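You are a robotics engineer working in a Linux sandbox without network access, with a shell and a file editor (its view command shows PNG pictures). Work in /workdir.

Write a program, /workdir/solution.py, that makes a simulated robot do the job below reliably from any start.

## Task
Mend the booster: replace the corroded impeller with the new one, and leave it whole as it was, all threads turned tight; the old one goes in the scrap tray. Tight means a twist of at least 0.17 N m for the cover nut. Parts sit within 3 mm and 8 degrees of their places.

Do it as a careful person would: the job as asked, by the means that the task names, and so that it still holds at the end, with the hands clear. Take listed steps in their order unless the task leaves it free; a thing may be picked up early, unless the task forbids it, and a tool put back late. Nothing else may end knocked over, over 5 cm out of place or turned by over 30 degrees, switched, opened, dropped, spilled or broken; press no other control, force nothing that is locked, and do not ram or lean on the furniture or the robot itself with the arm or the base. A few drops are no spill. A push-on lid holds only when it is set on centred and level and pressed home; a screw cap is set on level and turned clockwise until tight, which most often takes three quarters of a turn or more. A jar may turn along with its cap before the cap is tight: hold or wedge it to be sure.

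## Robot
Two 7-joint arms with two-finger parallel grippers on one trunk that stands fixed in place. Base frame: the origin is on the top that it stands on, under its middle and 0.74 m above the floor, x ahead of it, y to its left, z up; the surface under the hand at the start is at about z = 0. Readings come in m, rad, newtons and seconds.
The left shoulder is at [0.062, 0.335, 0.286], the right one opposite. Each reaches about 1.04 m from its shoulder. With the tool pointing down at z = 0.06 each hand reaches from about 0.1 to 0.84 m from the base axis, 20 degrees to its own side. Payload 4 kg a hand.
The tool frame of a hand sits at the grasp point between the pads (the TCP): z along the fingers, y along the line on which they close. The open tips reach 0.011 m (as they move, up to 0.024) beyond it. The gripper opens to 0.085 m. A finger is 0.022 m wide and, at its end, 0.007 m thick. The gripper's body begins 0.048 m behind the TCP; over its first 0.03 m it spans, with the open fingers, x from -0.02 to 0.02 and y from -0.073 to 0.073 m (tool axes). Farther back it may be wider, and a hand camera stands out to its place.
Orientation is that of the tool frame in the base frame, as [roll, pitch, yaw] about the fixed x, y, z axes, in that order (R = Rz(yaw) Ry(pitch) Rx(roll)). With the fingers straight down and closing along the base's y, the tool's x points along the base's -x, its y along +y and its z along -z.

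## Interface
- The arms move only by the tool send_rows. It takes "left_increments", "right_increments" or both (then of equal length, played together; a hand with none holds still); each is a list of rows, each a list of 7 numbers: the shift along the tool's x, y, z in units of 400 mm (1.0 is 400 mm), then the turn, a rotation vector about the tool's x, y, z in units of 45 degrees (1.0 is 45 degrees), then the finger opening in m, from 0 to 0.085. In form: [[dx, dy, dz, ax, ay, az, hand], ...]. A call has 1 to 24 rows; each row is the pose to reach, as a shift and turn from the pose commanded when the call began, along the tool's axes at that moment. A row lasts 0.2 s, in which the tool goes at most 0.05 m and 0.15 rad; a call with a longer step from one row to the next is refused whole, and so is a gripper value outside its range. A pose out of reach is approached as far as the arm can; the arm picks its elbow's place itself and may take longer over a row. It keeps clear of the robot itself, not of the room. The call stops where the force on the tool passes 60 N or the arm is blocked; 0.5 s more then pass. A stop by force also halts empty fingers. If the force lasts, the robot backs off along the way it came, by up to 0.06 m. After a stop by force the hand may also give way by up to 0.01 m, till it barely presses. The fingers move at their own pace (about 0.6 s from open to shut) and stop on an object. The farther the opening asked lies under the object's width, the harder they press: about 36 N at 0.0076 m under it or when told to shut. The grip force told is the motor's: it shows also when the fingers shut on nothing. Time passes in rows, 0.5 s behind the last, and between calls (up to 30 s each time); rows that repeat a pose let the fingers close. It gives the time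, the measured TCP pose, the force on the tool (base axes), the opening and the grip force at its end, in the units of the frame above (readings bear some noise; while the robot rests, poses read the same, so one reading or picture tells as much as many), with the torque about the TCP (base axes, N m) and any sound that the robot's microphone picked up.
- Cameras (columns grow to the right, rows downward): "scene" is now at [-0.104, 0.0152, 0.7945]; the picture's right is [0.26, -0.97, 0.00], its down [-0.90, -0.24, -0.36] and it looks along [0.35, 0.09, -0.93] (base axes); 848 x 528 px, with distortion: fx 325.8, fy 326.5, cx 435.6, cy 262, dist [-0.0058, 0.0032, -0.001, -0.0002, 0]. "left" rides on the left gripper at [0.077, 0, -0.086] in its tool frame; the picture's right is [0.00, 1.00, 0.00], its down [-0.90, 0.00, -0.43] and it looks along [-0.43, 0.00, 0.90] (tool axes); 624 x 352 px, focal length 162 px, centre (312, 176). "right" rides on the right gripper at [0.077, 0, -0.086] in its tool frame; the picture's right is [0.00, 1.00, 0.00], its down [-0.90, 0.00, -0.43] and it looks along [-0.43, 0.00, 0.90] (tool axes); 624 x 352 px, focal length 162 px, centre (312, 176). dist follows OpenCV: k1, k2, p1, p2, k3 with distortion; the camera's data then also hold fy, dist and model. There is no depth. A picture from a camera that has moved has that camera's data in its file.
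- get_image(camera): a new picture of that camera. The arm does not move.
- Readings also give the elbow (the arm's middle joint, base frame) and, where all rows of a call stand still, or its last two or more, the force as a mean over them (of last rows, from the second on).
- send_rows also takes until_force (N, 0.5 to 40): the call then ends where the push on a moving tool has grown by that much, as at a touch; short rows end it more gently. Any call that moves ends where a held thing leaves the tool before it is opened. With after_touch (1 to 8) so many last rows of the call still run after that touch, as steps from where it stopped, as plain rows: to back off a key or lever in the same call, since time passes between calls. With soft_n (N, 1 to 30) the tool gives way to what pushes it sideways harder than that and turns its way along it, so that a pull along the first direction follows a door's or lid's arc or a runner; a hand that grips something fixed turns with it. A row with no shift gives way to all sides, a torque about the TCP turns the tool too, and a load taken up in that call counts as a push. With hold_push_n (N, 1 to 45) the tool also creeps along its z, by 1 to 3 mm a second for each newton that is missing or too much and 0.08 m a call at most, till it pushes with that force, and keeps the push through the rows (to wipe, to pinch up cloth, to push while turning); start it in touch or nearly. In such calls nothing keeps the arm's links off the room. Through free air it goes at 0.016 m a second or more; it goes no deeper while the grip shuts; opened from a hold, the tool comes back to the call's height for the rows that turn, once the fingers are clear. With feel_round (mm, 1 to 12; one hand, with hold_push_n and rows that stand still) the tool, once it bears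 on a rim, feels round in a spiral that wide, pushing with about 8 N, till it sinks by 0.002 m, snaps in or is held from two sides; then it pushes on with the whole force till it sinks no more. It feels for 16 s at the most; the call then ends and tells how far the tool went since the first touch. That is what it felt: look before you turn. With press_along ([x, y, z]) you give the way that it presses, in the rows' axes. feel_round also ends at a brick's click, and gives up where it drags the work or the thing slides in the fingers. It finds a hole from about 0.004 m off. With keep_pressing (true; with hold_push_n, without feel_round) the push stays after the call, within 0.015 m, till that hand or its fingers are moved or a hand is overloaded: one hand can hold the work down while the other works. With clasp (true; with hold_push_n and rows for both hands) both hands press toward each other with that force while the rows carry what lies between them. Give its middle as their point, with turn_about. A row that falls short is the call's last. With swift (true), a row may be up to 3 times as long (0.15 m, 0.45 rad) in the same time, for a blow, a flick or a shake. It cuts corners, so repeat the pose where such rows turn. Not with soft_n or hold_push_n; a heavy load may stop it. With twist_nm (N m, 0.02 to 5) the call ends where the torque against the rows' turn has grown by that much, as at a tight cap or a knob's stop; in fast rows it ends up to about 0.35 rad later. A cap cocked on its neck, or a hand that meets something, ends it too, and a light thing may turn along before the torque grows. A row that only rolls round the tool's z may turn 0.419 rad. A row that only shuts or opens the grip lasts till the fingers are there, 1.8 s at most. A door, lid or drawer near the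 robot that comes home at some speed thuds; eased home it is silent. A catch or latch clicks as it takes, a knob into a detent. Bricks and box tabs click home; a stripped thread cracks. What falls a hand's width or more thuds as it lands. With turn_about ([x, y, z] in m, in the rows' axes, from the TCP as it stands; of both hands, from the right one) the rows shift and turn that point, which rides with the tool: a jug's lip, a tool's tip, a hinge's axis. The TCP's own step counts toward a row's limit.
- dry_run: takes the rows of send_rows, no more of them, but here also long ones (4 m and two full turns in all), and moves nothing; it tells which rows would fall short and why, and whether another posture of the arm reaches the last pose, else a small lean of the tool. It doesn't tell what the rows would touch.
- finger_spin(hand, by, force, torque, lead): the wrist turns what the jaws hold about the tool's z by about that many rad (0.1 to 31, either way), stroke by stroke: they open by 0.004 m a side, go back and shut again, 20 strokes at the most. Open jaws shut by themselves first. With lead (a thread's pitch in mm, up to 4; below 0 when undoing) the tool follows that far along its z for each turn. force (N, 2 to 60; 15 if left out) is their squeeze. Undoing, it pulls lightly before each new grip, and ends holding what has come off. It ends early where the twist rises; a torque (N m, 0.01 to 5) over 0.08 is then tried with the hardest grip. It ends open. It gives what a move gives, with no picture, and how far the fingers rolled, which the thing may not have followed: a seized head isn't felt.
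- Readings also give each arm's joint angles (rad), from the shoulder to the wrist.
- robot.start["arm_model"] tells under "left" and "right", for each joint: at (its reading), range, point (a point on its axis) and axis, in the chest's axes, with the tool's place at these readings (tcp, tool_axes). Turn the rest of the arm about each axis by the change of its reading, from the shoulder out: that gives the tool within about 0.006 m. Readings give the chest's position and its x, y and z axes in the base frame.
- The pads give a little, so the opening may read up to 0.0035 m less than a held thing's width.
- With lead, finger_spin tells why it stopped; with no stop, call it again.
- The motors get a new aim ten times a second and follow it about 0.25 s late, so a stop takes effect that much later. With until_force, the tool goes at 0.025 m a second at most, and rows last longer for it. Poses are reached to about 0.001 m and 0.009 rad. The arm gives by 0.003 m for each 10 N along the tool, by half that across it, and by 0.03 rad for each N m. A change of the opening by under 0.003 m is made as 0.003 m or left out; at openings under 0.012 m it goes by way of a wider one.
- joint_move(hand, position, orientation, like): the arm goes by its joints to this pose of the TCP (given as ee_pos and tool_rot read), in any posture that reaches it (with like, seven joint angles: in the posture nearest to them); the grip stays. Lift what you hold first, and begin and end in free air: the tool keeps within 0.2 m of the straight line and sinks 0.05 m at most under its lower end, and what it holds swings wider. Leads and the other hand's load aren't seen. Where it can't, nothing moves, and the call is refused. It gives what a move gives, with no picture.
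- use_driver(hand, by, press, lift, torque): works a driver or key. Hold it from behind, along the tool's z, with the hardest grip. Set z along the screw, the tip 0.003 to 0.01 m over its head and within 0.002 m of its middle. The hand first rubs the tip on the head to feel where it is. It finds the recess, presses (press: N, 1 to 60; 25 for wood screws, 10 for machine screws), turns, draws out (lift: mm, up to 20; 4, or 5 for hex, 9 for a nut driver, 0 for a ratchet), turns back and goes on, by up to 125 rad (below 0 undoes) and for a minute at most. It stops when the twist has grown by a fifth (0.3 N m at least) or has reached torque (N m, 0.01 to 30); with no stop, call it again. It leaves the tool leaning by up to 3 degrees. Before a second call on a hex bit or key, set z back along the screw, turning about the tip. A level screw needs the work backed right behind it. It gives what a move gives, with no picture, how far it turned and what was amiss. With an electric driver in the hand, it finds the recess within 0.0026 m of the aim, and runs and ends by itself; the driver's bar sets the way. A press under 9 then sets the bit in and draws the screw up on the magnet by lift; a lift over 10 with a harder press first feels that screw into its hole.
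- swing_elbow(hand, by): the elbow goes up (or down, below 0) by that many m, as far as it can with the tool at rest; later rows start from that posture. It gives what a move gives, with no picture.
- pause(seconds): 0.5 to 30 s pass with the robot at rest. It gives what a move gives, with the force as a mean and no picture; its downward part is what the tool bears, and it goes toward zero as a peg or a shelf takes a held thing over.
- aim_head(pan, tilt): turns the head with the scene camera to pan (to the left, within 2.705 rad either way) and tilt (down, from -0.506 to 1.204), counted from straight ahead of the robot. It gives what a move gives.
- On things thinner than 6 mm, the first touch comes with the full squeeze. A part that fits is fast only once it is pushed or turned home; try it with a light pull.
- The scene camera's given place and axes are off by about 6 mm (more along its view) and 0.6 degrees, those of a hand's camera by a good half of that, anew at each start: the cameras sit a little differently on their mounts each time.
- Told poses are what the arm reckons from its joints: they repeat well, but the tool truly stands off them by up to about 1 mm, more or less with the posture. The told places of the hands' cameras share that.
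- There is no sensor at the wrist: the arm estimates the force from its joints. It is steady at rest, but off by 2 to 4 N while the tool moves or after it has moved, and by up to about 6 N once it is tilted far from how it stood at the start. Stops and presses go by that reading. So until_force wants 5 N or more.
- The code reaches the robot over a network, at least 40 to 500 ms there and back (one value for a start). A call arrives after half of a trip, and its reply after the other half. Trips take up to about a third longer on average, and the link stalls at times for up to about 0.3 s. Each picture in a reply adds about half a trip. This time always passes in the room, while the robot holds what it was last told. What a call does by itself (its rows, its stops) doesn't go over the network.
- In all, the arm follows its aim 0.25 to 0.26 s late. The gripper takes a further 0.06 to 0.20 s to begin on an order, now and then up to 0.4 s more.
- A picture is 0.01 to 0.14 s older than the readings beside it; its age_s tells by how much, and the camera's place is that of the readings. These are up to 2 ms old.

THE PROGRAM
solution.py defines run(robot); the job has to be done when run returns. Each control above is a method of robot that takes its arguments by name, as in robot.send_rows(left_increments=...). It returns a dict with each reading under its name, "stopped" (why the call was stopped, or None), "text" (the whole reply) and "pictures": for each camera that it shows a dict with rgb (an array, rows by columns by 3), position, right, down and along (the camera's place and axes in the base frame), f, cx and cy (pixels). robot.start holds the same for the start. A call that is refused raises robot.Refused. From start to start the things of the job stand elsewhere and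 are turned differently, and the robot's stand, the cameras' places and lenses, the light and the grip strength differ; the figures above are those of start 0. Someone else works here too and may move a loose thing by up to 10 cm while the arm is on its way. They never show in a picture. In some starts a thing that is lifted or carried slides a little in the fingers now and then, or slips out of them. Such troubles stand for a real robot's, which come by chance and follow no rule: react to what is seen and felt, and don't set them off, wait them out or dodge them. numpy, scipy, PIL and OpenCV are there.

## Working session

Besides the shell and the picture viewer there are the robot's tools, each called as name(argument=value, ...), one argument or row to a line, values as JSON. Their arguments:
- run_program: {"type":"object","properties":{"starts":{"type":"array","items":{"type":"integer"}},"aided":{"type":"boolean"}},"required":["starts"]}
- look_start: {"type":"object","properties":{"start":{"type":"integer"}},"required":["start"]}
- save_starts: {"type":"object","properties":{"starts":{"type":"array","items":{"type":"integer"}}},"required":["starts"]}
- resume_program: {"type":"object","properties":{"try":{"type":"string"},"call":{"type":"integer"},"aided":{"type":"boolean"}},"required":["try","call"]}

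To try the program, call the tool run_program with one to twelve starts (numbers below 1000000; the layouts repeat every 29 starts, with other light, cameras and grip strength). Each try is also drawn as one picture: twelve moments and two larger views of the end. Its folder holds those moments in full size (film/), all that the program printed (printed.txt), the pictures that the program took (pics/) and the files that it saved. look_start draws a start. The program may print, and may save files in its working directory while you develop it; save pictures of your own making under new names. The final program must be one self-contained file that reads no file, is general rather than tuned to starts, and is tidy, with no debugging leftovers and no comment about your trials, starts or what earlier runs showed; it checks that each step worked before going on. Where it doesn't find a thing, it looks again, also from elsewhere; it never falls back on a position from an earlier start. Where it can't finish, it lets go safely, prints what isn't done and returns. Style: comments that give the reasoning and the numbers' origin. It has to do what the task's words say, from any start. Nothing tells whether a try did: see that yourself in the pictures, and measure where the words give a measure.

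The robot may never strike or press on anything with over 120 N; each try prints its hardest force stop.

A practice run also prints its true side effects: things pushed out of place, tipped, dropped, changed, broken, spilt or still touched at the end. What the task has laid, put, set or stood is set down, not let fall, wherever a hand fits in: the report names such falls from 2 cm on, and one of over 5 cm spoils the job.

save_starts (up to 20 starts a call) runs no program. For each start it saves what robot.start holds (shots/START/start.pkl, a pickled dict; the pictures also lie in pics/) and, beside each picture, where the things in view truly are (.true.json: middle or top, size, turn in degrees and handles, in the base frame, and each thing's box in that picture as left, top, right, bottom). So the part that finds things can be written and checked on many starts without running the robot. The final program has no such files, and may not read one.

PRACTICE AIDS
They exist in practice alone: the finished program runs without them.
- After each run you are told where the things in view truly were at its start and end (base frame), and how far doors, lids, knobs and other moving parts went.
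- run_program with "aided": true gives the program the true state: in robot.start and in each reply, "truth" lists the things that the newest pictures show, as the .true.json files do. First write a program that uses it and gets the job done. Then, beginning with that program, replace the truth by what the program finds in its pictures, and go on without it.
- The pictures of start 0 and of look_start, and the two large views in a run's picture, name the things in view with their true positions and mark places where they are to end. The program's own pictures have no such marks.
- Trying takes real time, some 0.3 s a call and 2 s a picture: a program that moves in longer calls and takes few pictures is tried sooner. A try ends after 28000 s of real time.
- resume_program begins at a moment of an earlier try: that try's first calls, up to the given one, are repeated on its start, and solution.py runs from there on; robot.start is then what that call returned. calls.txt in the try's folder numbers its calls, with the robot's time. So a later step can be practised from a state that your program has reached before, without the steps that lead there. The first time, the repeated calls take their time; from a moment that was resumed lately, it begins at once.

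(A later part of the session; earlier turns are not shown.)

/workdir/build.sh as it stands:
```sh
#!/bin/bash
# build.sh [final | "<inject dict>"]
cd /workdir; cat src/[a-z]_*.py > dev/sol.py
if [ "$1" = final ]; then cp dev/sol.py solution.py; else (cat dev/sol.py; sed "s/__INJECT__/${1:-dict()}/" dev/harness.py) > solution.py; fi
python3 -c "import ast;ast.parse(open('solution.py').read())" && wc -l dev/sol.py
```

run_program(
  starts=[0,15,9,16],
  aided=true,
)

```text
start 0: the program ran to its end; ended at 1086 s after 481 calls; force stops 0; side effects: none; picture: runs/020_start0/film.png
truly, at the start (base frame, m): new impeller middle [0.057, -0.104, 0.012], turned 173.0 degrees; pump cover middle [0.189, -0.08, 0.166], turned -90.0 degrees; cover nut middle [0.227, -0.127, 0.167], turned -90.0 degrees; cover nut middle [0.227, -0.033, 0.167], turned -90.0 degrees; cover nut middle [0.146, -0.08, 0.167], turned -90.0 degrees; booster scrap top [0.21, 0.12, 0.004], turned -90.0 degrees; leaflet middle [0.511, 0.07, 0.133], turned -99.0 degrees; thumb nut middle [0.346, -0.392, 0.008], turned -90.0 degrees; thumb nut middle [0.289, -0.392, 0.008], turned -90.0 degrees; thumb nut middle [0.232, -0.392, 0.008], turned -90.0 degrees; scrap tray middle [0.21, 0.12, 0.014], turned -90.0 degrees; green slat middle [0.323, -0.535, 0.033], turned -90.0 degrees; thumb nut middle [0.175, -0.392, 0.008], turned -90.0 degrees; white slat middle [0.365, -0.535, 0.033], turned -90.0 degrees; white slat middle [0.281, -0.535, 0.033], turned -90.0 degrees; white slat middle [0.239, -0.535, 0.033], turned -90.0 degrees
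truly, at the end (base frame, m): new impeller middle [0.2, -0.08, 0.153], turned 179.0 degrees; pump cover middle [0.19, -0.079, 0.166], turned -90.0 degrees; cover nut middle [0.227, -0.127, 0.167], turned 64.0 degrees; cover nut middle [0.227, -0.033, 0.167], turned 104.0 degrees; cover nut middle [0.146, -0.08, 0.167], turned 141.0 degrees; corroded impeller middle [0.21, 0.119, 0.016], turned -108.0 degrees; booster scrap top [0.21, 0.12, 0.004], turned -90.0 degrees; white slat middle [0.365, -0.535, 0.033], turned -90.0 degrees; green slat middle [0.323, -0.535, 0.033], turned -90.0 degrees; thumb nut middle [0.346, -0.392, 0.008], turned -90.0 degrees; white slat middle [0.281, -0.535, 0.033], turned -90.0 degrees; thumb nut middle [0.289, -0.392, 0.008], turned -90.0 degrees; white slat middle [0.239, -0.535, 0.033], turned -90.0 degrees; thumb nut middle [0.232, -0.392, 0.008], turned -90.0 degrees
192 new impeller lies where the hand cannot get at it; 221 new impeller lies where the hand cannot get at it; The booster is mended.
clock 1086.2

start 15: the program ran to its end; ended at 1057 s after 492 calls; force stops 0; side effects: none; picture: runs/020_start15/film.png
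truly, at the start (base frame, m): new impeller middle [0.039, -0.104, 0.012], turned 117.0 degrees; pump cover middle [0.189, -0.08, 0.166], turned -90.0 degrees; cover nut middle [0.227, -0.127, 0.167], turned -90.0 degrees; cover nut middle [0.227, -0.033, 0.167], turned -90.0 degrees; cover nut middle [0.146, -0.08, 0.167], turned -90.0 degrees; booster scrap top [0.21, 0.12, 0.004], turned -90.0 degrees; leaflet middle [0.559, 0.065, 0.133], turned -89.0 degrees; thumb nut middle [0.346, -0.392, 0.008], turned -90.0 degrees; thumb nut middle [0.289, -0.392, 0.008], turned -90.0 degrees; thumb nut middle [0.232, -0.392, 0.008], turned -90.0 degrees; white slat middle [0.365, -0.535, 0.033], turned -90.0 degrees; thumb nut middle [0.175, -0.392, 0.008], turned -90.0 degrees
truly, at the end (base frame, m): pump cover middle [0.189, -0.079, 0.166], turned -90.0 degrees; cover nut middle [0.227, -0.127, 0.167], turned 67.0 degrees; cover nut middle [0.227, -0.033, 0.167], turned 86.0 degrees; cover nut middle [0.146, -0.08, 0.167], turned 127.0 degrees; corroded impeller middle [0.211, 0.123, 0.016], turned -108.0 degrees; booster scrap top [0.21, 0.12, 0.004], turned -90.0 degrees; white slat middle [0.365, -0.535, 0.033], turned -90.0 degrees; green slat middle [0.323, -0.535, 0.033], turned -90.0 degrees; thumb nut middle [0.346, -0.392, 0.008], turned -90.0 degrees; white slat middle [0.281, -0.535, 0.033], turned -90.0 degrees; thumb nut middle [0.289, -0.392, 0.008], turned -90.0 degrees; white slat middle [0.239, -0.535, 0.033], turned -90.0 degrees; thumb nut middle [0.232, -0.392, 0.008], turned -90.0 degrees
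208 new impeller slipped out of the hand; 245 new impeller slid in the fingers; 316 first nut slipped out of the hand; The booster is mended.
clock 1057.2

start 9: the program ran to its end; ended at 1088 s after 482 calls; force stops 0; side effects: none; picture: runs/020_start9/film.png
truly, at the start (base frame, m): new impeller middle [0.472, -0.195, 0.012], turned -130.0 degrees; pump cover middle [0.239, -0.13, 0.166], turned -90.0 degrees; cover nut middle [0.277, -0.177, 0.167], turned -90.0 degrees; cover nut middle [0.277, -0.083, 0.167], turned -90.0 degrees; cover nut middle [0.196, -0.13, 0.167], turned -90.0 degrees; booster scrap top [0.26, 0.07, 0.004], turned -90.0 degrees; leaflet middle [0.493, 0.124, 0.133], turned -89.0 degrees; white slat middle [0.415, -0.585, 0.033], turned -90.0 degrees; green slat middle [0.373, -0.585, 0.033], turned -90.0 degrees; thumb nut middle [0.396, -0.442, 0.008], turned -90.0 degrees; white slat middle [0.331, -0.585, 0.033], turned -90.0 degrees; thumb nut middle [0.339, -0.442, 0.008], turned -90.0 degrees; white slat middle [0.289, -0.585, 0.033], turned -90.0 degrees; thumb nut middle [0.282, -0.442, 0.008], turned -90.0 degrees; slat board middle [0.31, -0.585, 0.009], turned -90.0 degrees; green slat middle [0.247, -0.585, 0.033], turned -90.0 degrees
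truly, at the end (base frame, m): new impeller middle [0.25, -0.13, 0.153], turned -90.0 degrees; pump cover middle [0.239, -0.13, 0.166], turned -90.0 degrees; cover nut middle [0.277, -0.177, 0.167], turned 130.0 degrees; cover nut middle [0.277, -0.083, 0.167], turned 48.0 degrees; cover nut middle [0.196, -0.13, 0.167], turned 121.0 degrees; corroded impeller middle [0.262, 0.071, 0.016], turned -116.0 degrees; booster scrap top [0.26, 0.07, 0.004], turned -90.0 degrees; thumb nut middle [0.396, -0.442, 0.008], turned -90.0 degrees; thumb nut middle [0.339, -0.442, 0.008], turned -90.0 degrees; green slat middle [0.373, -0.585, 0.033], turned -90.0 degrees; white slat middle [0.415, -0.585, 0.033], turned -90.0 degrees; white slat middle [0.331, -0.585, 0.033], turned -90.0 degrees; thumb nut middle [0.282, -0.442, 0.008], turned -90.0 degrees; white slat middle [0.289, -0.585, 0.033], turned -90.0 degrees; green slat middle [0.247, -0.585, 0.033], turned -90.0 degrees; thumb nut middle [0.225, -0.442, 0.008], turned -90.0 degrees
155 third nut slipped out of the hand; 190 third nut slipped out of the hand; The booster is mended.
clock 1088.0

start 16: the program ran to its end; ended at 846 s after 352 calls; force stops 0; side effects: none; picture: runs/020_start16/film.png
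truly, at the start (base frame, m): new impeller middle [0.136, -0.012, 0.012], turned 132.0 degrees; pump cover middle [0.239, -0.08, 0.166], turned -90.0 degrees; cover nut middle [0.277, -0.127, 0.167], turned -90.0 degrees; cover nut middle [0.277, -0.033, 0.167], turned -90.0 degrees; cover nut middle [0.196, -0.08, 0.167], turned -90.0 degrees; booster scrap top [0.26, 0.12, 0.004], turned -90.0 degrees; leaflet middle [0.453, 0.098, 0.133], turned -88.0 degrees; scrap tray middle [0.26, 0.12, 0.014], turned -90.0 degrees
truly, at the end (base frame, m): new impeller middle [0.25, -0.08, 0.153], turned 90.0 degrees; pump cover middle [0.24, -0.079, 0.166], turned -90.0 degrees; cover nut middle [0.277, -0.127, 0.167], turned -137.0 degrees; cover nut middle [0.277, -0.033, 0.167], turned 98.0 degrees; cover nut middle [0.196, -0.08, 0.167], turned 125.0 degrees; corroded impeller middle [0.259, 0.119, 0.016], turned -113.0 degrees; booster scrap top [0.26, 0.12, 0.004], turned -90.0 degrees; white slat middle [0.415, -0.535, 0.033], turned -90.0 degrees; green slat middle [0.373, -0.535, 0.033], turned -90.0 degrees; white slat middle [0.331, -0.535, 0.033], turned -90.0 degrees; thumb nut middle [0.396, -0.392, 0.008], turned -90.0 degrees; white slat middle [0.289, -0.535, 0.033], turned -90.0 degrees; thumb nut middle [0.339, -0.392, 0.008], turned -90.0 degrees; green slat middle [0.247, -0.535, 0.033], turned -90.0 degrees; thumb nut middle [0.282, -0.392, 0.008], turned -90.0 degrees; slat board middle [0.31, -0.535, 0.009], turned -90.0 degrees
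The booster is mended.
clock 846.1
```

```bash
cd /workdir && cat dev/lg.sh; grep -v " go \| pic " runs/020_start0/log.txt | awk '$1>=185 && $1<=330' | cut -c1-190
```

```text
#!/bin/bash
# lg.sh run from to
awk -v a=$2 -v b=$3 '$1>=a && $1<=b' /workdir/runs/$1/log.txt | sed "s/ el 0\.[0-9]*//; s/stopped in row \([0-9]*\) (\w* hand): \(.\{0,30\}\).*/STOP \1 \2/; s/ q7 [-0-9.]*//; s/ Q \[.*//; s/  */ /g; s/'//g" | cut -c1-${4:-170}
 189  453.8   < set_down True 
 192  455.5  > spot_again <corroded impeller [0.2095 0.119  0.0155] 342.0> ..
 192  455.5  < spot_again True <corroded impeller [0.2091 0.1222 0.0155] 342.0>TRUE d=[-0.9  3.2 -0.5] yaw -108.0 tilt 0
 192  455.5 > fit <new impeller [ 0.0598 -0.1038  0.0115] 0.0>
 192  455.5  > pick <new impeller [ 0.0598 -0.1038  0.0115] 0.0>
 192  455.5   > plan_grasp <new impeller [ 0.0598 -0.1038  0.0115] 0.0> (0.000,0.200,0.350,0.500,0.650,0.800,0.900,1.050)
 192  455.5   !! pick Astray the new impeller lies where the hand cannot get at it
 192  455.5 > back_off
 193  456.9  > park
 196  467.0 > retrieve <new impeller [ 0.0598 -0.1038  0.0115] 0.0>
 196  467.0  > search <new impeller [ 0.0598 -0.1038  0.0115] 0.0>
 206  478.4   > study <new impeller [ 0.0598 -0.1038  0.0115] 0.0> <new impeller [ 0.0558 -0.1038  0.0115] 0.0>
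 220  499.0    fit_lie 2 (<new impeller [ 0.0568 -0.1042  0.0133] 2.3 axis [-0.06 -0.03  1.  ]>,1.114) base 0.0000 TRUE d=[-0.2 -0.2  1.3] yaw 173.0 tilt 0 1.5s
 220  499.0   < study (<new impeller [ 0.0568 -0.1042  0.0133] 2.3 axis [-0.06 -0.03  1.  ]>,1.114) 
 220  499.0  < search True 
 220  499.0  > plan_grasp <new impeller [ 0.0568 -0.1042  0.0133] 2.3 axis [-0.06 -0.03  1.  ]>
 221  499.0  < plan_grasp (([ 0.05  -0.104  0.037] h3.06 l-0.35),0.021) 
 221  499.0 > fit <new impeller [ 0.0568 -0.1042  0.0115] 2.3>
 221  499.0  > pick <new impeller [ 0.0568 -0.1042  0.0115] 2.3>
 221  499.0   > plan_grasp <new impeller [ 0.0568 -0.1042  0.0115] 2.3> (0.000,0.200,0.350,0.500,0.650,0.800,0.900,1.050)
 221  499.0   !! pick Astray the new impeller lies where the hand cannot get at it
 221  499.0 > back_off
 222  501.8  > park
 224  510.4 > retrieve <new impeller [ 0.0568 -0.1042  0.0115] 2.3>
 224  510.4  > search <new impeller [ 0.0568 -0.1042  0.0115] 2.3>
 234  521.5   > study <new impeller [ 0.0568 -0.1042  0.0115] 2.3> <new impeller [ 0.0558 -0.1038  0.0115] 0.0>
 248  542.4    fit_lie 2 (<new impeller [ 0.057  -0.1045  0.0127] 20.9 axis [-0.04 -0.02  1.  ]>,1.103) base 0.0000 TRUE d=[ 0.  -0.5  0.7] yaw 173.0 tilt 0 1.3s
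 248  542.4   < study (<new impeller [ 0.057  -0.1045  0.0127] 20.9 axis [-0.04 -0.02  1.  ]>,1.103) 
 248  542.4  < search True 
 248  542.4  > plan_grasp <new impeller [ 0.057  -0.1045  0.0127] 20.9 axis [-0.04 -0.02  1.  ]>
 248  542.4  > park
 250  554.8  > search <new impeller [ 0.057  -0.1045  0.0127] 20.9 axis [-0.04 -0.02  1.  ]>
 261  568.4   > study <new impeller [ 0.057  -0.1045  0.0127] 20.9 axis [-0.04 -0.02  1.  ]> <new impeller [ 0.0558 -0.1038  0.0115] 0.0>
 274  588.1    fit_lie 3 (<new impeller [ 0.056  -0.105   0.0118] 60.1 axis [-0.01 -0.01  1.  ]>,1.024) base 0.0000 TRUE d=[-1.  -1.  -0.2] yaw 173.0 tilt 0 1.7s
 274  588.1   < study (<new impeller [ 0.056  -0.105   0.0118] 60.1 axis [-0.01 -0.01  1.  ]>,1.024) 
 274  588.1  < search True 
 274  588.1  > plan_grasp <new impeller [ 0.056  -0.105   0.0118] 60.1 axis [-0.01 -0.01  1.  ]>
 275  588.1  < plan_grasp (([ 0.056 -0.105  0.036] h-2.27 l0.00),0.021) 
 276  594.0  > grip <new impeller [ 0.056  -0.105   0.0118] 60.1 axis [-0.01 -0.01  1.  ]> ([ 0.056 -0.105  0.036] h-2.27 l0.00) 0.021
 280  600.8  > put_aside
 280  600.8   > set_down .. ..
 286  615.5   < set_down True 
 286  615.5  > park
 289  623.3  > search <new impeller [0.3404 0.2003 0.0115] 84.0>
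 299  634.8   > study <new impeller [0.3404 0.2003 0.0115] 84.0> <new impeller [0.3398 0.2002 0.0115] 0.0>
 314  658.3    fit_lie 4 (<new impeller [0.3412 0.2017 0.0117] 17.5 axis [-0.01  0.01  1.  ]>,1.037) base 0.0000 TRUE d=[ 0.2  0.7 -0.3] yaw -163.0 tilt 0 2.3s
 314  658.3   < study (<new impeller [0.3412 0.2017 0.0117] 17.5 axis [-0.01  0.01  1.  ]>,1.037) 
 314  658.3  < search True 
 314  658.3  > plan_grasp <new impeller [0.3412 0.2017 0.0117] 17.5 axis [-0.01  0.01  1.  ]>
 315  658.3  < plan_grasp (([0.341 0.202 0.036] h1.33 l0.00),0.021) 
 315  658.3 > fit <new impeller [0.3412 0.2017 0.0115] 17.5>
 315  658.3  > pick <new impeller [0.3412 0.2017 0.0115] 17.5>
 315  658.3   > plan_grasp <new impeller [0.3412 0.2017 0.0115] 17.5> (0.000,0.200,0.350,0.500,0.650,0.800,0.900,1.050)
 316  658.3   < plan_grasp (([0.341 0.202 0.036] h1.31 l0.00),0.021) 
 319  668.4   > spot_again <new impeller [0.3412 0.2017 0.0115] 17.5> ..
 319  668.4   < spot_again True <new impeller [0.3418 0.2049 0.0115] 17.5>TRUE d=[ 0.8  3.9 -0.5] yaw -163.0 tilt 0
 319  668.4   measure new impeller c=0.93 d [-1.19 -3.17] dyaw -0.8 <new impeller [0.3406 0.2017 0.0115] 16.7> TRUE d=[-0.4  0.7 -0.5] yaw -163.0 tilt 0
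 319  668.4   > grip <new impeller [0.3406 0.2017 0.0115] 16.7> ([0.341 0.202 0.036] h1.31 l0.00) 0.021
 322  675.0  > see_in_hand 0.004 inf
 323  675.0   measure new impeller c=1.32 d [0.15 0.42] dyaw 0.5 <new impeller [0.341  0.2021 0.0115] 17.3> TRUE d=[-0.   1.1 -0.5] yaw -163.0 tilt 0
 323  675.0  < see_in_hand <new impeller [0.341  0.2021 0.0115] 17.3> 
 325  681.3  > check_hold
 325  681.3   > see_in_hand 0.001 0.050
 326  681.3    measure new impeller c=1.40 d [-0.43 -0.06] dyaw 0.1 <new impeller [ 0.1998 -0.0795  0.2032] 0.1> TRUE d=[-0.2  0.5 -0.8] yaw 179.0 tilt 0
 326  681.3   < see_in_hand <new impeller [ 0.1998 -0.0795  0.2032] 0.1> 
```

View /workdir/runs/020_start0/film.png

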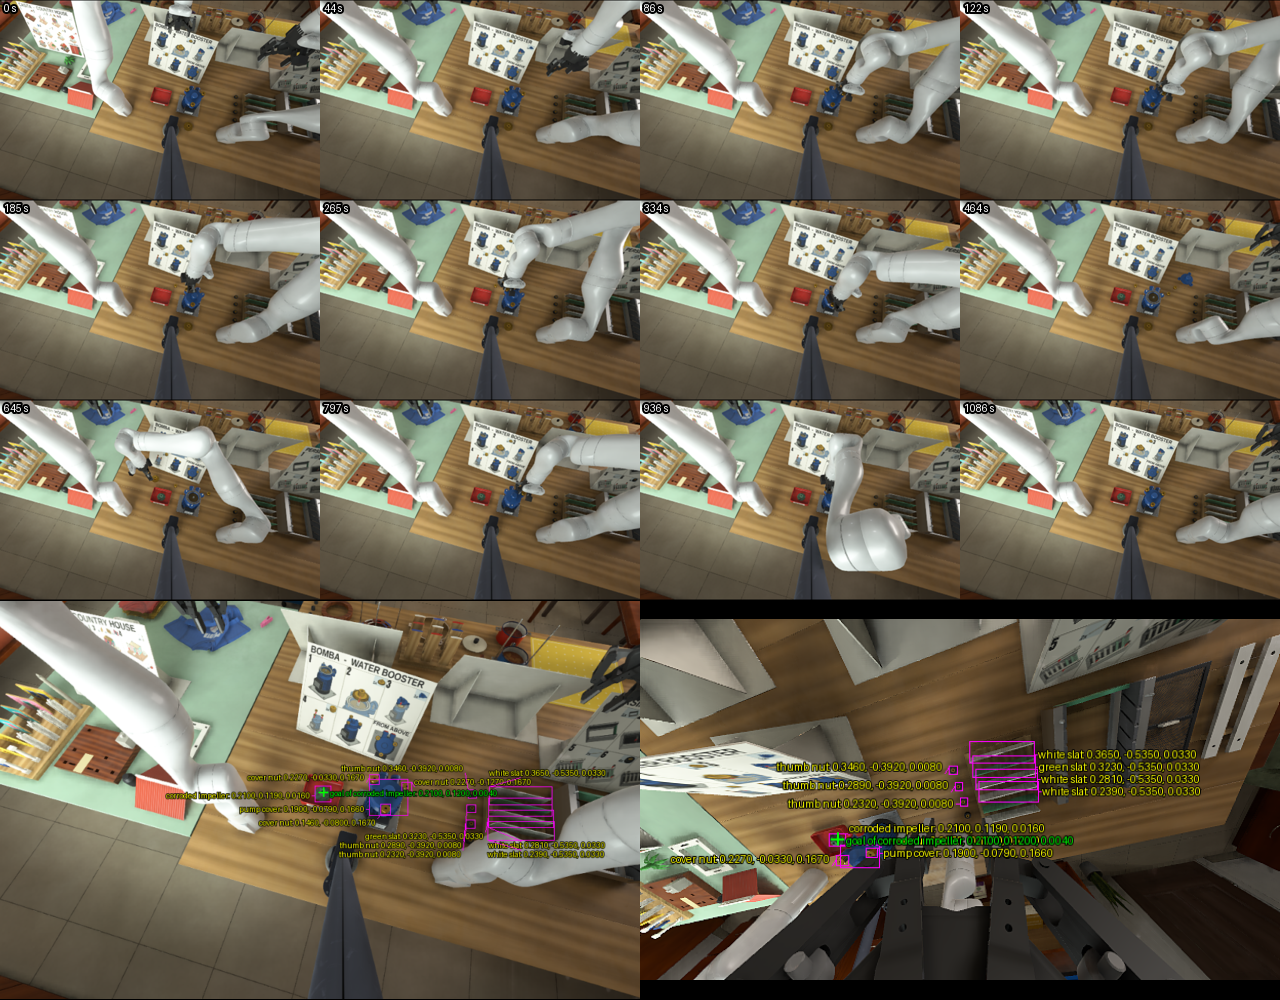

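```bash
cd /workdir && ./build.sh "dict(nut=0.7,cover=1,corroded=1,new=1,max=1)"
```

```text
1501 dev/sol.py
```

run_program(
  starts=[2,3,7,10,11,21],
  aided=true,
)

```text
start 2: the program ran to its end; ended at 798 s after 452 calls; force stops 0; side effects: none; picture: runs/021_start2/film.png
truly, at the start (base frame, m): new impeller middle [0.309, -0.196, 0.012], turned -3.0 degrees; pump cover middle [0.239, -0.03, 0.166], turned -90.0 degrees; cover nut middle [0.277, -0.077, 0.167], turned -90.0 degrees; cover nut middle [0.277, 0.017, 0.167], turned -90.0 degrees; cover nut middle [0.196, -0.03, 0.167], turned -90.0 degrees; booster scrap top [0.26, 0.17, 0.004], turned -90.0 degrees; leaflet middle [0.485, 0.202, 0.133], turned -96.0 degrees; scrap tray middle [0.26, 0.17, 0.014], turned -90.0 degrees; thumb nut middle [0.339, -0.342, 0.008], turned -90.0 degrees; thumb nut middle [0.396, -0.342, 0.008], turned -90.0 degrees; thumb nut middle [0.282, -0.342, 0.008], turned -90.0 degrees
truly, at the end (base frame, m): new impeller middle [0.309, -0.196, 0.012], turned -3.0 degrees; pump cover middle [0.239, -0.03, 0.166], turned -90.0 degrees; cover nut middle [0.384, -0.092, 0.009], turned 18.0 degrees; cover nut middle [0.468, 0.067, 0.012], turned 25.0 degrees; cover nut middle [0.391, -0.13, 0.009], turned -60.0 degrees; booster scrap top [0.26, 0.17, 0.004], turned -90.0 degrees; green slat middle [0.373, -0.485, 0.033], turned -90.0 degrees; white slat middle [0.415, -0.485, 0.033], turned -90.0 degrees; white slat middle [0.331, -0.485, 0.033], turned -90.0 degrees; white slat middle [0.289, -0.485, 0.033], turned -90.0 degrees; green slat middle [0.247, -0.485, 0.033], turned -90.0 degrees; leaflet middle [0.499, 0.212, 0.133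], turned -93.0 degrees; thumb nut middle [0.396, -0.342, 0.008], turned -90.0 degrees; slat board middle [0.31, -0.485, 0.009], turned -90.0 degrees; thumb nut middle [0.339, -0.342, 0.008], turned -90.0 degrees; white slat middle [0.205, -0.485, 0.033], turned -90.0 degrees
INJ 118 second nut slipped out of the hand; INJ 186 third nut slipped out of the hand; 315 third nut is lost or out of reach; 445 third nut is lost or out of reach; Stopped, as the third nut is lost or out of reach. Not done: take the third nut off; take the cover off; lay the corroded impeller in the tray; fit the new impeller; fit the cover; screw the first nut tight; screw the second nut tight; screw the third nut tight
clock 798.3

start 3: the program ran to its end; ended at 1722 s after 913 calls; force stops 0; side effects: booster nut0 was dropped, not set down; booster impeller was dropped, not set down; booster nut1 was dropped, not set down; picture: runs/021_start3/film.png
truly, at the start (base frame, m): new impeller middle [0.269, -0.274, 0.012], turned -157.0 degrees; pump cover middle [0.239, -0.03, 0.166], turned -90.0 degrees; cover nut middle [0.277, -0.077, 0.167], turned -90.0 degrees; cover nut middle [0.277, 0.017, 0.167], turned -90.0 degrees; cover nut middle [0.196, -0.03, 0.167], turned -90.0 degrees; booster scrap top [0.26, 0.17, 0.004], turned -90.0 degrees; leaflet middle [0.489, 0.126, 0.133], turned -101.0 degrees; thumb nut middle [0.396, -0.342, 0.008], turned -90.0 degrees; thumb nut middle [0.339, -0.342, 0.008], turned -90.0 degrees; scrap tray middle [0.26, 0.17, 0.014], turned -90.0 degrees; thumb nut middle [0.282, -0.342, 0.008], turned -90.0 degrees; thumb nut middle [0.225, -0.342, 0.008], turned -90.0 degrees; white slat middle [0.415, -0.485, 0.033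], turned -90.0 degrees; green slat middle [0.373, -0.485, 0.033], turned -90.0 degrees; white slat middle [0.331, -0.485, 0.033], turned -90.0 degrees; white slat middle [0.289, -0.485, 0.033], turned -90.0 degrees
truly, at the end (base frame, m): new impeller middle [0.25, -0.03, 0.153], turned 0.0 degrees; pump cover middle [0.255, -0.039, 0.166], turned 30.0 degrees; cover nut middle [0.277, -0.077, 0.167], turned 159.0 degrees; cover nut middle [0.277, 0.017, 0.167], turned 42.0 degrees; cover nut middle [0.196, -0.03, 0.167], turned 77.0 degrees; corroded impeller middle [0.261, 0.168, 0.016], turned -88.0 degrees; booster scrap top [0.26, 0.17, 0.004], turned -90.0 degrees; green slat middle [0.373, -0.485, 0.033], turned -90.0 degrees; white slat middle [0.415, -0.485, 0.033], turned -90.0 degrees; white slat middle [0.331, -0.485, 0.033], turned -90.0 degrees; white slat middle [0.289, -0.485, 0.033], turned -90.0 degrees; green slat middle [0.247, -0.485, 0.033], turned -90.0 degrees; thumb nut middle [0.396, -0.342, 0.008], turned -90.0 degrees; slat board middle [0.31, -0.485, 0.009], turned -90.0 degrees; thumb nut middle [0.339, -0.342, 0.008], turned -90.0 degrees; white slat middle [0.205, -0.485, 0.033], turned -90.0 degrees
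INJ 163 third nut slipped out of the hand; 217 se was out of reach; 233 se was out of reach; 249 se was out of reach; 265 se was out of reach; 281 se was out of reach; 297 se was out of reach; INJ 367 cover slipped out of the hand; INJ 607 corroded impeller slipped out of the hand; INJ 663 new impeller slipped out of the hand; INJ 782 second nut slipped out of the hand; The booster is mended.
clock 1722.0

start 7: the program ran to its end; ended at 1712 s after 842 calls; force stops 0; side effects: booster cover was dropped, not set down; booster nut0 was dropped, not set down; booster nut1 was dropped, not set down; booster worn was dropped, not set down; picture: runs/021_start7/film.png
truly, at the start (base frame, m): new impeller middle [0.298, -0.208, 0.012], turned 95.0 degrees; pump cover middle [0.239, -0.03, 0.166], turned -90.0 degrees; cover nut middle [0.277, -0.077, 0.167], turned -90.0 degrees; cover nut middle [0.277, 0.017, 0.167], turned -90.0 degrees; cover nut middle [0.196, -0.03, 0.167], turned -90.0 degrees; booster scrap top [0.274, 0.115, 0.004], turned 3.0 degrees; leaflet middle [0.482, 0.28, 0.133], turned -86.0 degrees; scrap tray middle [0.274, 0.115, 0.014], turned 3.0 degrees; thumb nut middle [0.339, -0.342, 0.008], turned -90.0 degrees
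truly, at the end (base frame, m): new impeller middle [0.25, -0.03, 0.153], turned 90.0 degrees; pump cover middle [0.256, -0.021, 0.166], turned 150.0 degrees; cover nut middle [0.277, -0.077, 0.167], turned 84.0 degrees; cover nut middle [0.277, 0.017, 0.167], turned 114.0 degrees; cover nut middle [0.196, -0.03, 0.167], turned 123.0 degrees; corroded impeller middle [0.305, 0.121, 0.016], turned 37.0 degrees; booster scrap top [0.272, 0.121, 0.004], turned 2.0 degrees; leaflet middle [0.485, 0.289, 0.133], turned -85.0 degrees; green slat middle [0.373, -0.485, 0.033], turned -90.0 degrees; white slat middle [0.415, -0.485, 0.033], turned -90.0 degrees; white slat middle [0.331, -0.485, 0.033], turned -90.0 degrees; white slat middle [0.289, -0.485, 0.033], turned -90.0 degrees; green slat middle [0.247, -0.485, 0.033], turned -90.0 degrees; thumb nut middle [0.396, -0.342, 0.008], turned -90.0 degrees; slat board middle [0.31, -0.485, 0.009], turned -90.0 degrees; thumb nut middle [0.339, -0.342, 0.008], turned -90.0 degrees
INJ 114 second nut slipped out of the hand; INJ 183 third nut slipped out of the hand; INJ 291 cover slipped out of the hand; INJ 328 corroded impeller slipped out of the hand; INJ 454 new impeller slipped out of the hand; 509 new impeller slid in the fingers; 557 cover lies where the hand cannot get at it; 627 cover is not between the fingers; INJ 679 first nut slipped out of the hand; The booster is mended.
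clock 1712.3

start 10: the program ran to its end; ended at 1561 s after 665 calls; force stops 0; side effects: booster nut1 was dropped, not set down; booster nut2 was dropped, not set down; booster cover was dropped, not set down; booster worn was dropped, not set down; picture: runs/021_start10/film.png
truly, at the start (base frame, m): new impeller middle [0.432, -0.153, 0.012], turned 108.0 degrees; pump cover middle [0.239, -0.03, 0.166], turned -90.0 degrees; cover nut middle [0.277, -0.077, 0.167], turned -90.0 degrees; cover nut middle [0.277, 0.017, 0.167], turned -90.0 degrees; cover nut middle [0.196, -0.03, 0.167], turned -90.0 degrees; booster scrap top [0.26, 0.17, 0.004], turned -90.0 degrees; leaflet middle [0.464, 0.202, 0.133], turned -100.0 degrees; scrap tray middle [0.26, 0.17, 0.014], turned -90.0 degrees; thumb nut middle [0.396, -0.342, 0.008], turned -90.0 degrees; thumb nut middle [0.339, -0.342, 0.008], turned -90.0 degrees; thumb nut middle [0.282, -0.342, 0.008], turned -90.0 degrees; thumb nut middle [0.225, -0.342, 0.008], turned -90.0 degrees; green slat middle [0.373, -0.485, 0.033], turned -90.0 degrees; white slat middle [0.415, -0.485, 0.033], turned -90.0 degrees; white slat middle [0.331, -0.485, 0.033], turned -90.0 degrees; white slat middle [0.289, -0.485, 0.033], turned -90.0 degrees
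truly, at the end (base frame, m): new impeller middle [0.25, -0.03, 0.153], turned 180.0 degrees; pump cover middle [0.24, -0.029, 0.166], turned -90.0 degrees; cover nut middle [0.196, -0.03, 0.167], turned 95.0 degrees; cover nut middle [0.277, 0.017, 0.167], turned -94.0 degrees; cover nut middle [0.277, -0.077, 0.167], turned 55.0 degrees; corroded impeller middle [0.283, 0.158, 0.016], turned 27.0 degrees; booster scrap top [0.263, 0.17, 0.004], turned -90.0 degrees; green slat middle [0.373, -0.485, 0.033], turned -90.0 degrees; white slat middle [0.415, -0.485, 0.033], turned -90.0 degrees; white slat middle [0.331, -0.485, 0.033], turned -90.0 degrees; white slat middle [0.289, -0.485, 0.033], turned -90.0 degrees; green slat middle [0.247, -0.485, 0.033], turned -90.0 degrees; thumb nut middle [0.396, -0.342, 0.008], turned -90.0 degrees; slat board middle [0.31, -0.485, 0.009], turned -90.0 degrees; thumb nut middle [0.339, -0.342, 0.008], turned -90.0 degrees; white slat middle [0.205, -0.485, 0.033], turned -90.0 degrees
INJ 158 third nut slipped out of the hand; INJ 194 cover slipped out of the hand; INJ 265 corroded impeller slipped out of the hand; INJ 319 new impeller slipped out of the hand; 356 new impeller slid in the fingers; 409 cover slipped out of the hand; INJ 460 first nut slipped out of the hand; 532 second nut does not stand where it was seen; The booster is mended.
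clock 1560.7

start 11: the program ran to its end; ended at 2302 s after 2572 calls; force stops 0; side effects: booster nut2 on the floor; picture: runs/021_start11/film.png
truly, at the start (base frame, m): new impeller middle [0.391, -0.173, 0.012], turned -16.0 degrees; pump cover middle [0.239, -0.03, 0.166], turned -90.0 degrees; cover nut middle [0.277, -0.077, 0.167], turned -90.0 degrees; cover nut middle [0.277, 0.017, 0.167], turned -90.0 degrees; cover nut middle [0.196, -0.03, 0.167], turned -90.0 degrees; booster scrap top [0.26, 0.17, 0.004], turned -90.0 degrees; leaflet middle [0.442, 0.221, 0.133], turned -88.0 degrees; scrap tray middle [0.26, 0.17, 0.014], turned -90.0 degrees; thumb nut middle [0.339, -0.342, 0.008], turned -90.0 degrees; thumb nut middle [0.396, -0.342, 0.008], turned -90.0 degrees
truly, at the end (base frame, m): new impeller middle [0.391, -0.173, 0.012], turned -16.0 degrees; pump cover middle [0.239, -0.03, 0.166], turned -90.0 degrees; cover nut middle [0.277, -0.077, 0.167], turned -90.0 degrees; cover nut middle [0.277, 0.017, 0.167], turned -90.0 degrees; booster scrap top [0.26, 0.17, 0.004], turned -90.0 degrees; green slat middle [0.373, -0.485, 0.033], turned -90.0 degrees; white slat middle [0.415, -0.485, 0.033], turned -90.0 degrees; white slat middle [0.331, -0.485, 0.033], turned -90.0 degrees; leaflet middle [0.442, 0.221, 0.133], turned -88.0 degrees; white slat middle [0.289, -0.485, 0.033], turned -90.0 degrees; green slat middle [0.247, -0.485, 0.033], turned -90.0 degrees; thumb nut middle [0.396, -0.342, 0.008], turned -90.0 degrees; slat board middle [0.31, -0.485, 0.009], turned -90.0 degrees; thumb nut middle [0.339, -0.342, 0.008], turned -90.0 degrees; white slat middle [0.205, -0.485, 0.033], turned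 -90.0 degrees; thumb nut middle [0.282, -0.342, 0.008], turned -90.0 degrees
INJ 70 first nut slipped out of the hand; 144 se was out of reach; 362 se was out of reach; 581 se was out of reach; 750 se was out of reach; 866 se was out of reach; 982 se was out of reach; 1058 se was out of reach; 1167 se was out of reach; 1232 se was out of reach; 1308 se was out of reach; 1507 se was out of reach; 1629 se was out of reach; 1790 se was out of reach; 1917 se was out of reach; 2053 se was out of reach; 2163 se was out of reach; 2372 se was out of reach; 2471 se was out of reach; 2565 se was out of reach; Stopped, as a pose was out of reach. Not done: take the first nut off; take the second nut off; take the third nut off; take the cover off; lay the corroded impeller in the tray; fit the new impeller; fit the cover; screw the first nut tight; screw the second nut tight; screw the third nut tight
clock 2302.3

start 21: the program ran to its end; ended at 2242 s after 1150 calls; force stops 0; side effects: booster impeller was dropped, not set down; booster worn was dropped, not set down; booster nut1 was dropped, not set down; booster nut2 was dropped, not set down; booster nut0 was dropped, not set down; picture: runs/021_start21/film.png
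truly, at the start (base frame, m): new impeller middle [0.214, 0.366, 0.012], turned 13.0 degrees; pump cover middle [0.239, 0.57, 0.166], turned -90.0 degrees; cover nut middle [0.277, 0.523, 0.167], turned -90.0 degrees; cover nut middle [0.277, 0.617, 0.167], turned -90.0 degrees; cover nut middle [0.196, 0.57, 0.167], turned -90.0 degrees; booster scrap top [0.26, 0.77, 0.004], turned -90.0 degrees; green slat middle [0.373, 0.115, 0.033], turned -90.0 degrees; white slat middle [0.331, 0.115, 0.033], turned -90.0 degrees; white slat middle [0.415, 0.115, 0.033], turned -90.0 degrees; white slat middle [0.289, 0.115, 0.033], turned -90.0 degrees; green slat middle [0.247, 0.115, 0.033], turned -90.0 degrees; slat board middle [0.31, 0.115, 0.009], turned -90.0 degrees; white slat middle [0.205, 0.115, 0.033], turned -90.0 degrees; scrap tray middle [0.26, 0.77, 0.014], turned -90.0 degrees; thumb nut middle [0.396, 0.258, 0.008], turned -90.0 degrees; thumb nut middle [0.339, 0.258, 0.008], turned -90.0 degrees
truly, at the end (base frame, m): pump cover middle [0.24, 0.57, 0.166], turned -90.0 degrees; cover nut middle [0.277, 0.523, 0.167], turned 60.0 degrees; cover nut middle [0.277, 0.617, 0.167], turned 82.0 degrees; cover nut middle [0.196, 0.57, 0.167], turned 92.0 degrees; corroded impeller middle [0.284, 0.75, 0.016], turned 147.0 degrees; booster scrap top [0.263, 0.77, 0.004], turned -90.0 degrees
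INJ 72 first nut slipped out of the hand; INJ 216 second nut slipped out of the hand; INJ 297 cover slipped out of the hand; INJ 520 corroded impeller slipped out of the hand; INJ 577 new impeller slipped out of the hand; 645 cover slid in the fingers; 683 cover slid in the fingers; 724 cover slid in the fingers; 762 cover slid in the fingers; 803 cover slid in the fingers; 858 first nut slid in the fingers; 900 first nut slid in the fingers; 970 se was out of reach; INJ 1073 third nut slipped out of the hand; The booster is mended.
clock 2241.9
```

```bash
cd /workdir && dev/lg.sh 021_start3 205 236 230; echo; grep -v " go \| pic " runs/021_start21/log.txt | awk '$1>=630 && $1<=730' | grep -i "measure\|!!\|fit_lie\|grip" | cut -c1-200
```

```text
 205 470.3 go r 3 [ 0.3809 -0.2468 0.0896] h0.265 F [0.3, -0.3, 0.7] Tz -0.14 w 0.0405 0.0 
 205 470.3 < set_down True 
 205 470.3 > search <third nut [ 0.3695 -0.2504 0.009 ] -67.2>
 206 471.7 go r 1 [ 0.3809 -0.247 0.0888] h0.265 F [0.4, -0.5, 1.3] Tz -0.18 w 0.0852 0.0 
 207 471.7 dry right hand would fall short: row 6 (row 6: joint 6 at its end (1 is at the shoulder); short by 0.035 m and 0.0 rad; another posture of the arm reaches the last pose)
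 208 471.7 dry right hand would fall short: row 6 (row 6: joint 6 at its end (1 is at the shoulder); short by 0.035 m and 0.0 rad; another posture of the arm reaches the last pose)
 209 471.7 dry right hand would fall short: row 6 (row 6: joint 6 at its end (1 is at the shoulder); short by 0.035 m and 0.0 rad; another posture of the arm reaches the last pose)
 210 471.7 dry right hand would fall short: row 6 (row 6: joint 6 at its end (1 is at the shoulder); short by 0.035 m and 0.0 rad; another posture of the arm reaches the last pose)
 211 471.7 dry right hand would fall short: row 6 (row 6: joint 6 at its end (1 is at the shoulder); short by 0.035 m and 0.0 rad; another posture of the arm reaches the last pose)
 212 471.7 dry right hand would fall short: row 6 (row 6: joint 6 at its end (1 is at the shoulder); short by 0.035 m and 0.0 rad; another posture of the arm reaches the last pose)
 213 471.7 dry right hand would fall short: row 6 (row 6: joint 6 at its end (1 is at the shoulder); short by 0.035 m and 0.0 rad; another posture of the arm reaches the last pose)
 214 471.7 dry right hand would fall short: row 6 (row 6: joint 6 at its end (1 is at the shoulder); short by 0.035 m and 0.0 rad; another posture of the arm reaches the last pose)
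 215 471.7 dry right hand would fall short: row 6 (row 6: joint 6 at its end (1 is at the shoulder); short by 0.035 m and 0.0 rad; another posture of the arm reaches the last pose)
 217 475.2 go r 21 [ 0.3809 -0.2466 0.3059] h0.268 F [-0.2, -0.6, 0.9] Tz -0.15 w 0.0852 0.0 
 217 475.2 !! search Trouble a pose was out of reach
 217 475.2 > back_off
 218 476.1 go r 1 [ 0.381 -0.2465 0.3055] h0.268 F [-0.2, -0.6, 0.8] Tz -0.15 w 0.0852 0.1 
 218 476.1 > park
 219 476.9 go r 11 [ 0.3803 -0.2466 0.3068] h0.268 F [0.4, -1.5, -0.1] Tz -0.15 w 0.0852 0.1 
 219 476.9 > retrieve <third nut [ 0.3695 -0.2504 0.009 ] -67.2>
 219 476.9 > search <third nut [ 0.3695 -0.2504 0.009 ] -67.2>
 220 477.8 go r 1 [ 0.3803 -0.2467 0.3067] h0.268 F [0.4, -1.4, -0.1] Tz -0.16 w 0.0852 0.1 
 221 477.8 dry right hand would fall short: row 1 (row 1: joint 6 at its end (1 is at the shoulder); short by 0.032 m and 0.0 rad; another posture of the arm reaches the last pose)
 222 477.8 dry right hand would fall short: row 1 (row 1: joint 6 at its end (1 is at the shoulder); short by 0.032 m and 0.0 rad; another posture of the arm reaches the last pose)
 223 477.8 dry right hand would fall short: row 1 (row 1: joint 6 at its end (1 is at the shoulder); short by 0.032 m and 0.0 rad; another posture of the arm reaches the last pose)
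 224 477.8 dry right hand would fall short: row 1 (row 1: joint 6 at its end (1 is at the shoulder); short by 0.032 m and 0.0 rad; another posture of the arm reaches the last pose)
 225 477.8 dry right hand would fall short: row 1 (row 1: joint 6 at its end (1 is at the shoulder); short by 0.032 m and 0.0 rad; another posture of the arm reaches the last pose)
 226 477.8 dry right hand would fall short: row 1 (row 1: joint 6 at its end (1 is at the shoulder); short by 0.032 m and 0.0 rad; another posture of the arm reaches the last pose)
 227 477.8 dry right hand would fall short: row 1 (row 1: joint 6 at its end (1 is at the shoulder); short by 0.032 m and 0.0 rad; another posture of the arm reaches the last pose)
 228 477.8 dry right hand would fall short: row 1 (row 1: joint 6 at its end (1 is at the shoulder); short by 0.032 m and 0.0 rad; another posture of the arm reaches the last pose)
 229 477.8 dry right hand would fall short: row 1 (row 1: joint 6 at its end (1 is at the shoulder); short by 0.032 m and 0.0 rad; another posture of the arm reaches the last pose)
 230 477.8 dry right hand would fall short: row 1 (row 1: joint 6 at its end (1 is at the shoulder); short by 0.032 m and 0.0 rad; another posture of the arm reaches the last pose)
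 231 477.8 dry right hand would fall short: row 1 (row 1: joint 6 at its end (1 is at the shoulder); short by 0.032 m and 0.0 rad; another posture of the arm reaches the last pose)
 233 480.5 go r 21 [ 0.3807 -0.2468 0.3079] h0.268 F [0.0, -1.6, -0.1] Tz -0.29 w 0.0852 0.0 
 233 480.5 !! search Trouble a pose was out of reach
 233 480.5 > back_off
 234 481.4 go r 1 [ 0.3806 -0.2468 0.3078] h0.268 F [0.0, -1.6, -0.1] Tz -0.29 w 0.0852 0.1 
 234 481.4 > park
 235 482.3 go r 11 [ 0.379 -0.2475 0.3102] h0.266 F [0.0, -1.6, 0.3] Tz -0.25 w 0.0852 0.1 
 235 482.3 > retrieve <third nut [ 0.3695 -0.2504 0.009 ] -67.2>
 235 482.3 > search <third nut [ 0.3695 -0.2504 0.009 ] -67.2>
 236 483.1 go r 1 [ 0.3791 -0.2474 0.3102] h0.266 F [0.0, -1.6, 0.3] Tz -0.24 w 0.0852 0.1 

 636 1227.1   measure cover c=0.76 d [-3.71  2.16] dyaw 0.1 <cover [0.4933 0.3854 0.0155] 30.0> TRUE d=[ 0.  -1.2 -0.5] yaw -120.0 tilt 0
 636 1227.1   > grip <cover [0.4933 0.3854 0.0155] 30.0> ([0.493 0.385 0.043] h-0.52 l0.00) 0.032
 642 1235.7   measure cover c=1.20 d [-0.21  0.02] dyaw -0.1 <cover [0.4932 0.3856 0.0155] 29.9> TRUE d=[-0.1 -1.1 -0.5] yaw -120.0 tilt 0
 645 1243.7    measure cover c=0.83 d [ 0.89 -1.18] dyaw 0.1 <cover [0.2515 0.5681 0.2152] 179.6> TRUE d=[ 0.8 -1.2  0.2] yaw 30.0 tilt 1
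 645 1243.7    !! see_in_hand Trouble the cover slid in the fingers
 675 1290.4    fit_lie 4 (<cover [0.5296 0.3886 0.0155] 106.8 axis [ 0. -0.  1.]>,0.959) base 0.0000 TRUE d=[ 0.3 -1.2 -0.5] yaw -43.0 tilt 0 9.0s
 679 1303.4   measure cover c=1.08 d [-1.95  5.18] dyaw 0.2 <cover [0.5298 0.3884 0.0155] 107.0> TRUE d=[ 0.5 -1.4 -0.5] yaw -43.0 tilt 0
 679 1303.4   > grip <cover [0.5298 0.3884 0.0155] 107.0> ([0.53  0.388 0.043] h-1.27 l0.00) 0.032
 683 1310.1   measure cover c=1.22 d [0.05 0.42] dyaw 0.1 None TRUE d=[ 0.4 -1.4 -0.5] yaw -43.0 tilt 0
 683 1310.1   !! see_in_hand Trouble the cover slid in the fingers
 711 1350.4    fit_lie 4 (<cover [0.4911 0.3486 0.0157] 22.7 axis [-0. -0.  1.]>,0.958) base 0.0000 TRUE d=[-0.2 -1.1 -0.3] yaw -7.0 tilt 0 13.6s
 715 1368.5   measure cover c=0.86 d [-3.45  2.56] dyaw -0.0 <cover [0.4912 0.3486 0.0155] 22.7> TRUE d=[-0.1 -1.1 -0.5] yaw -7.0 tilt 0
 715 1368.5   > grip <cover [0.4912 0.3486 0.0155] 22.7> ([0.491 0.349 0.043] h-0.65 l0.00) 0.032
 721 1376.5   measure cover c=1.29 d [-0.31  0.13] dyaw 0.0 <cover [0.491  0.3488 0.0155] 22.7> TRUE d=[-0.3 -0.8 -0.5] yaw -7.0 tilt 0
 724 1384.5    measure cover c=0.84 d [ 0.96 -1.14] dyaw 0.1 <cover [0.2517 0.5674 0.2145] 179.6> TRUE d=[ 1.  -1.3 -0.5] yaw 150.0 tilt 0
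 724 1384.5    !! see_in_hand Trouble the cover slid in the fingers
```

```bash
cd /workdir && grep -v " go \| pic " runs/021_start2/log.txt | awk '$1>=180 && $1<=320' | cut -c1-200 | head -50; dev/lg.sh 021_start11 66 72 200
```

```text
 181  400.4  < comes_free False 
 183  409.2  > comes_free
 184  410.2  < comes_free True 
 184  410.2  > put_aside
 184  410.2   > set_down .. ..
 186  410.2    INJECT third nut
 186  415.2    !! set_down Astray the third nut slipped out of the hand
 186  415.2 > back_off
 187  416.2  > park
 189  424.7 > retrieve <third nut [ 0.4393 -0.0938  0.009 ] 0.0>
 189  424.7  > search <third nut [ 0.4393 -0.0938  0.009 ] 0.0>
 199  434.9   > study <third nut [ 0.4393 -0.0938  0.009 ] 0.0> <third nut [0.4542 0.0579 0.009 ] 0.0>
 213  458.2    fit_lie 4 (<third nut [0.4506 0.06   0.0123] 3.0 axis [0.25 0.97 0.01]>,-0.378) base 0.0000 TRUE d=[-0.4 -0.   0.3] yaw 22.0 tilt 0 2.2s
 213  458.2   < study (<third nut [0.4506 0.06   0.0123] 3.0 axis [0.25 0.97 0.01]>,-0.378) 
 217  466.9   > study <third nut [ 0.4393 -0.0938  0.009 ] 0.0> <third nut [0.4702 0.0379 0.069 ] 0.0>
 230  486.4    fit_lie 4 (<third nut [0.3762 0.1215 0.1896] 350.6 axis [ 0. -0.  1.]>,-0.030) base 0.1806 TRUE d=[-74.8  61.5 177.6] yaw 22.0 tilt 0 1.9s
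 230  486.4   < study (<third nut [0.3762 0.1215 0.1896] 350.6 axis [ 0. -0.  1.]>,-0.030) 
 258  522.8  < search False 
 258  522.8  > park
 260  527.2  > search <third nut [ 0.4393 -0.0938  0.009 ] 0.0>
 270  538.2   > study <third nut [ 0.4393 -0.0938  0.009 ] 0.0> <third nut [ 0.3862 -0.1181  0.009 ] 0.0>
 282  555.1    fit_lie 4 (<third nut [ 0.3914 -0.1258  0.0135] 43.5 axis [ 0.11 -0.29  0.95]>,0.179) base 0.0029 TRUE d=[0.4 4.2 4.5] yaw -60.0 tilt 0 2.0s
 282  555.1   < study (<third nut [ 0.3914 -0.1258  0.0135] 43.5 axis [ 0.11 -0.29  0.95]>,0.179) 
 286  562.9   > study <third nut [ 0.4393 -0.0938  0.009 ] 0.0> <third nut [ 0.3782 -0.0781  0.009 ] 0.0>
 300  583.7    fit_lie 4 (<third nut [ 0.3839 -0.0897  0.0135] 13.9 axis [ 0.19 -0.1   0.98]>,0.138) base 0.0033 TRUE d=[-0.1  2.3  4.5] yaw 18.0 tilt 0 2.0s
 300  583.7   < study (<third nut [ 0.3839 -0.0897  0.0135] 13.9 axis [ 0.19 -0.1   0.98]>,0.138) 
 303  590.4   > study <third nut [ 0.4393 -0.0938  0.009 ] 0.0> <third nut [-0.4098 -0.3981  0.069 ] 0.0>
 303  590.4   < study (<third nut [-0.4098 -0.3981  0.069 ] 0.0>,0.000) 
 309  598.3   > study <third nut [ 0.4393 -0.0938  0.009 ] 0.0> <third nut [-0.2138 -0.5941  0.009 ] 0.0>
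 309  598.3   < study (<third nut [-0.2138 -0.5941  0.009 ] 0.0>,0.000) 
 312  601.5   > study <third nut [ 0.4393 -0.0938  0.009 ] 0.0> <third nut [-0.1578 -0.5541  0.039 ] 0.0>
 312  601.5   < study (<third nut [-0.1578 -0.5541  0.039 ] 0.0>,0.000) 
 315  604.7   > study <third nut [ 0.4393 -0.0938  0.009 ] 0.0> <third nut [-0.0738 -0.4941  0.069 ] 0.0>
 315  604.7   < study (<third nut [-0.0738 -0.4941  0.069 ] 0.0>,0.000) 
 315  604.7  < search False 
 315  604.7  !! retrieve Lost the third nut is lost or out of reach
 315  604.7 > back_off
 316  606.2  > park
 318  609.3 > retrieve <third nut [ 0.4393 -0.0938  0.009 ] 0.0>
 318  609.3  > park
 320  611.4  > search <third nut [ 0.4393 -0.0938  0.009 ] 0.0>
 66 151.9 go r 12 [ 0.1956 -0.0303 0.1946] h-1.101 F [0.2, 0.7, 0.5] Tz -0.08 w 0.0387 0.0 
 67 156.6 go r 12 [ 0.1972 -0.0299 0.1957] h-2.885 F [2.4, 0.2, 0.5] Tz -0.03 w 0.0243 43.3 
 67 156.6 > comes_free
 68 157.6 go r 1 [ 0.1956 -0.0303 0.1995] h-2.885 F [0.0, 1.8, -0.9] Tz -0.03 w 0.0243 44.0 
 68 157.6 < comes_free True 
 68 157.6 > put_aside
 68 157.6 > set_down .. ..
 70 157.6 INJECT first nut
 70 160.2 go r 1 [ 0.2114 -0.029 0.2392] h-3.082 F [-1.4, 0.5, -0.2] Tz -0.08 w 0.0 34.9 
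 70 160.2 !! set_down Astray the first nut slipped out of the hand
 70 160.2 > back_off
 71 161.3 go r 1 [ 0.2114 -0.029 0.2391] h-3.082 F [-1.3, 0.5, -0.2] Tz -0.09 w 0.0141 0.0 heard: thud, thud
 71 161.3 > park
 72 166.2 go r 21 [ 0.3936 -0.2521 0.4258] h1.049 F [1.4, 1.4, 0.7] Tz -0.1 w 0.0141 0.2 
```

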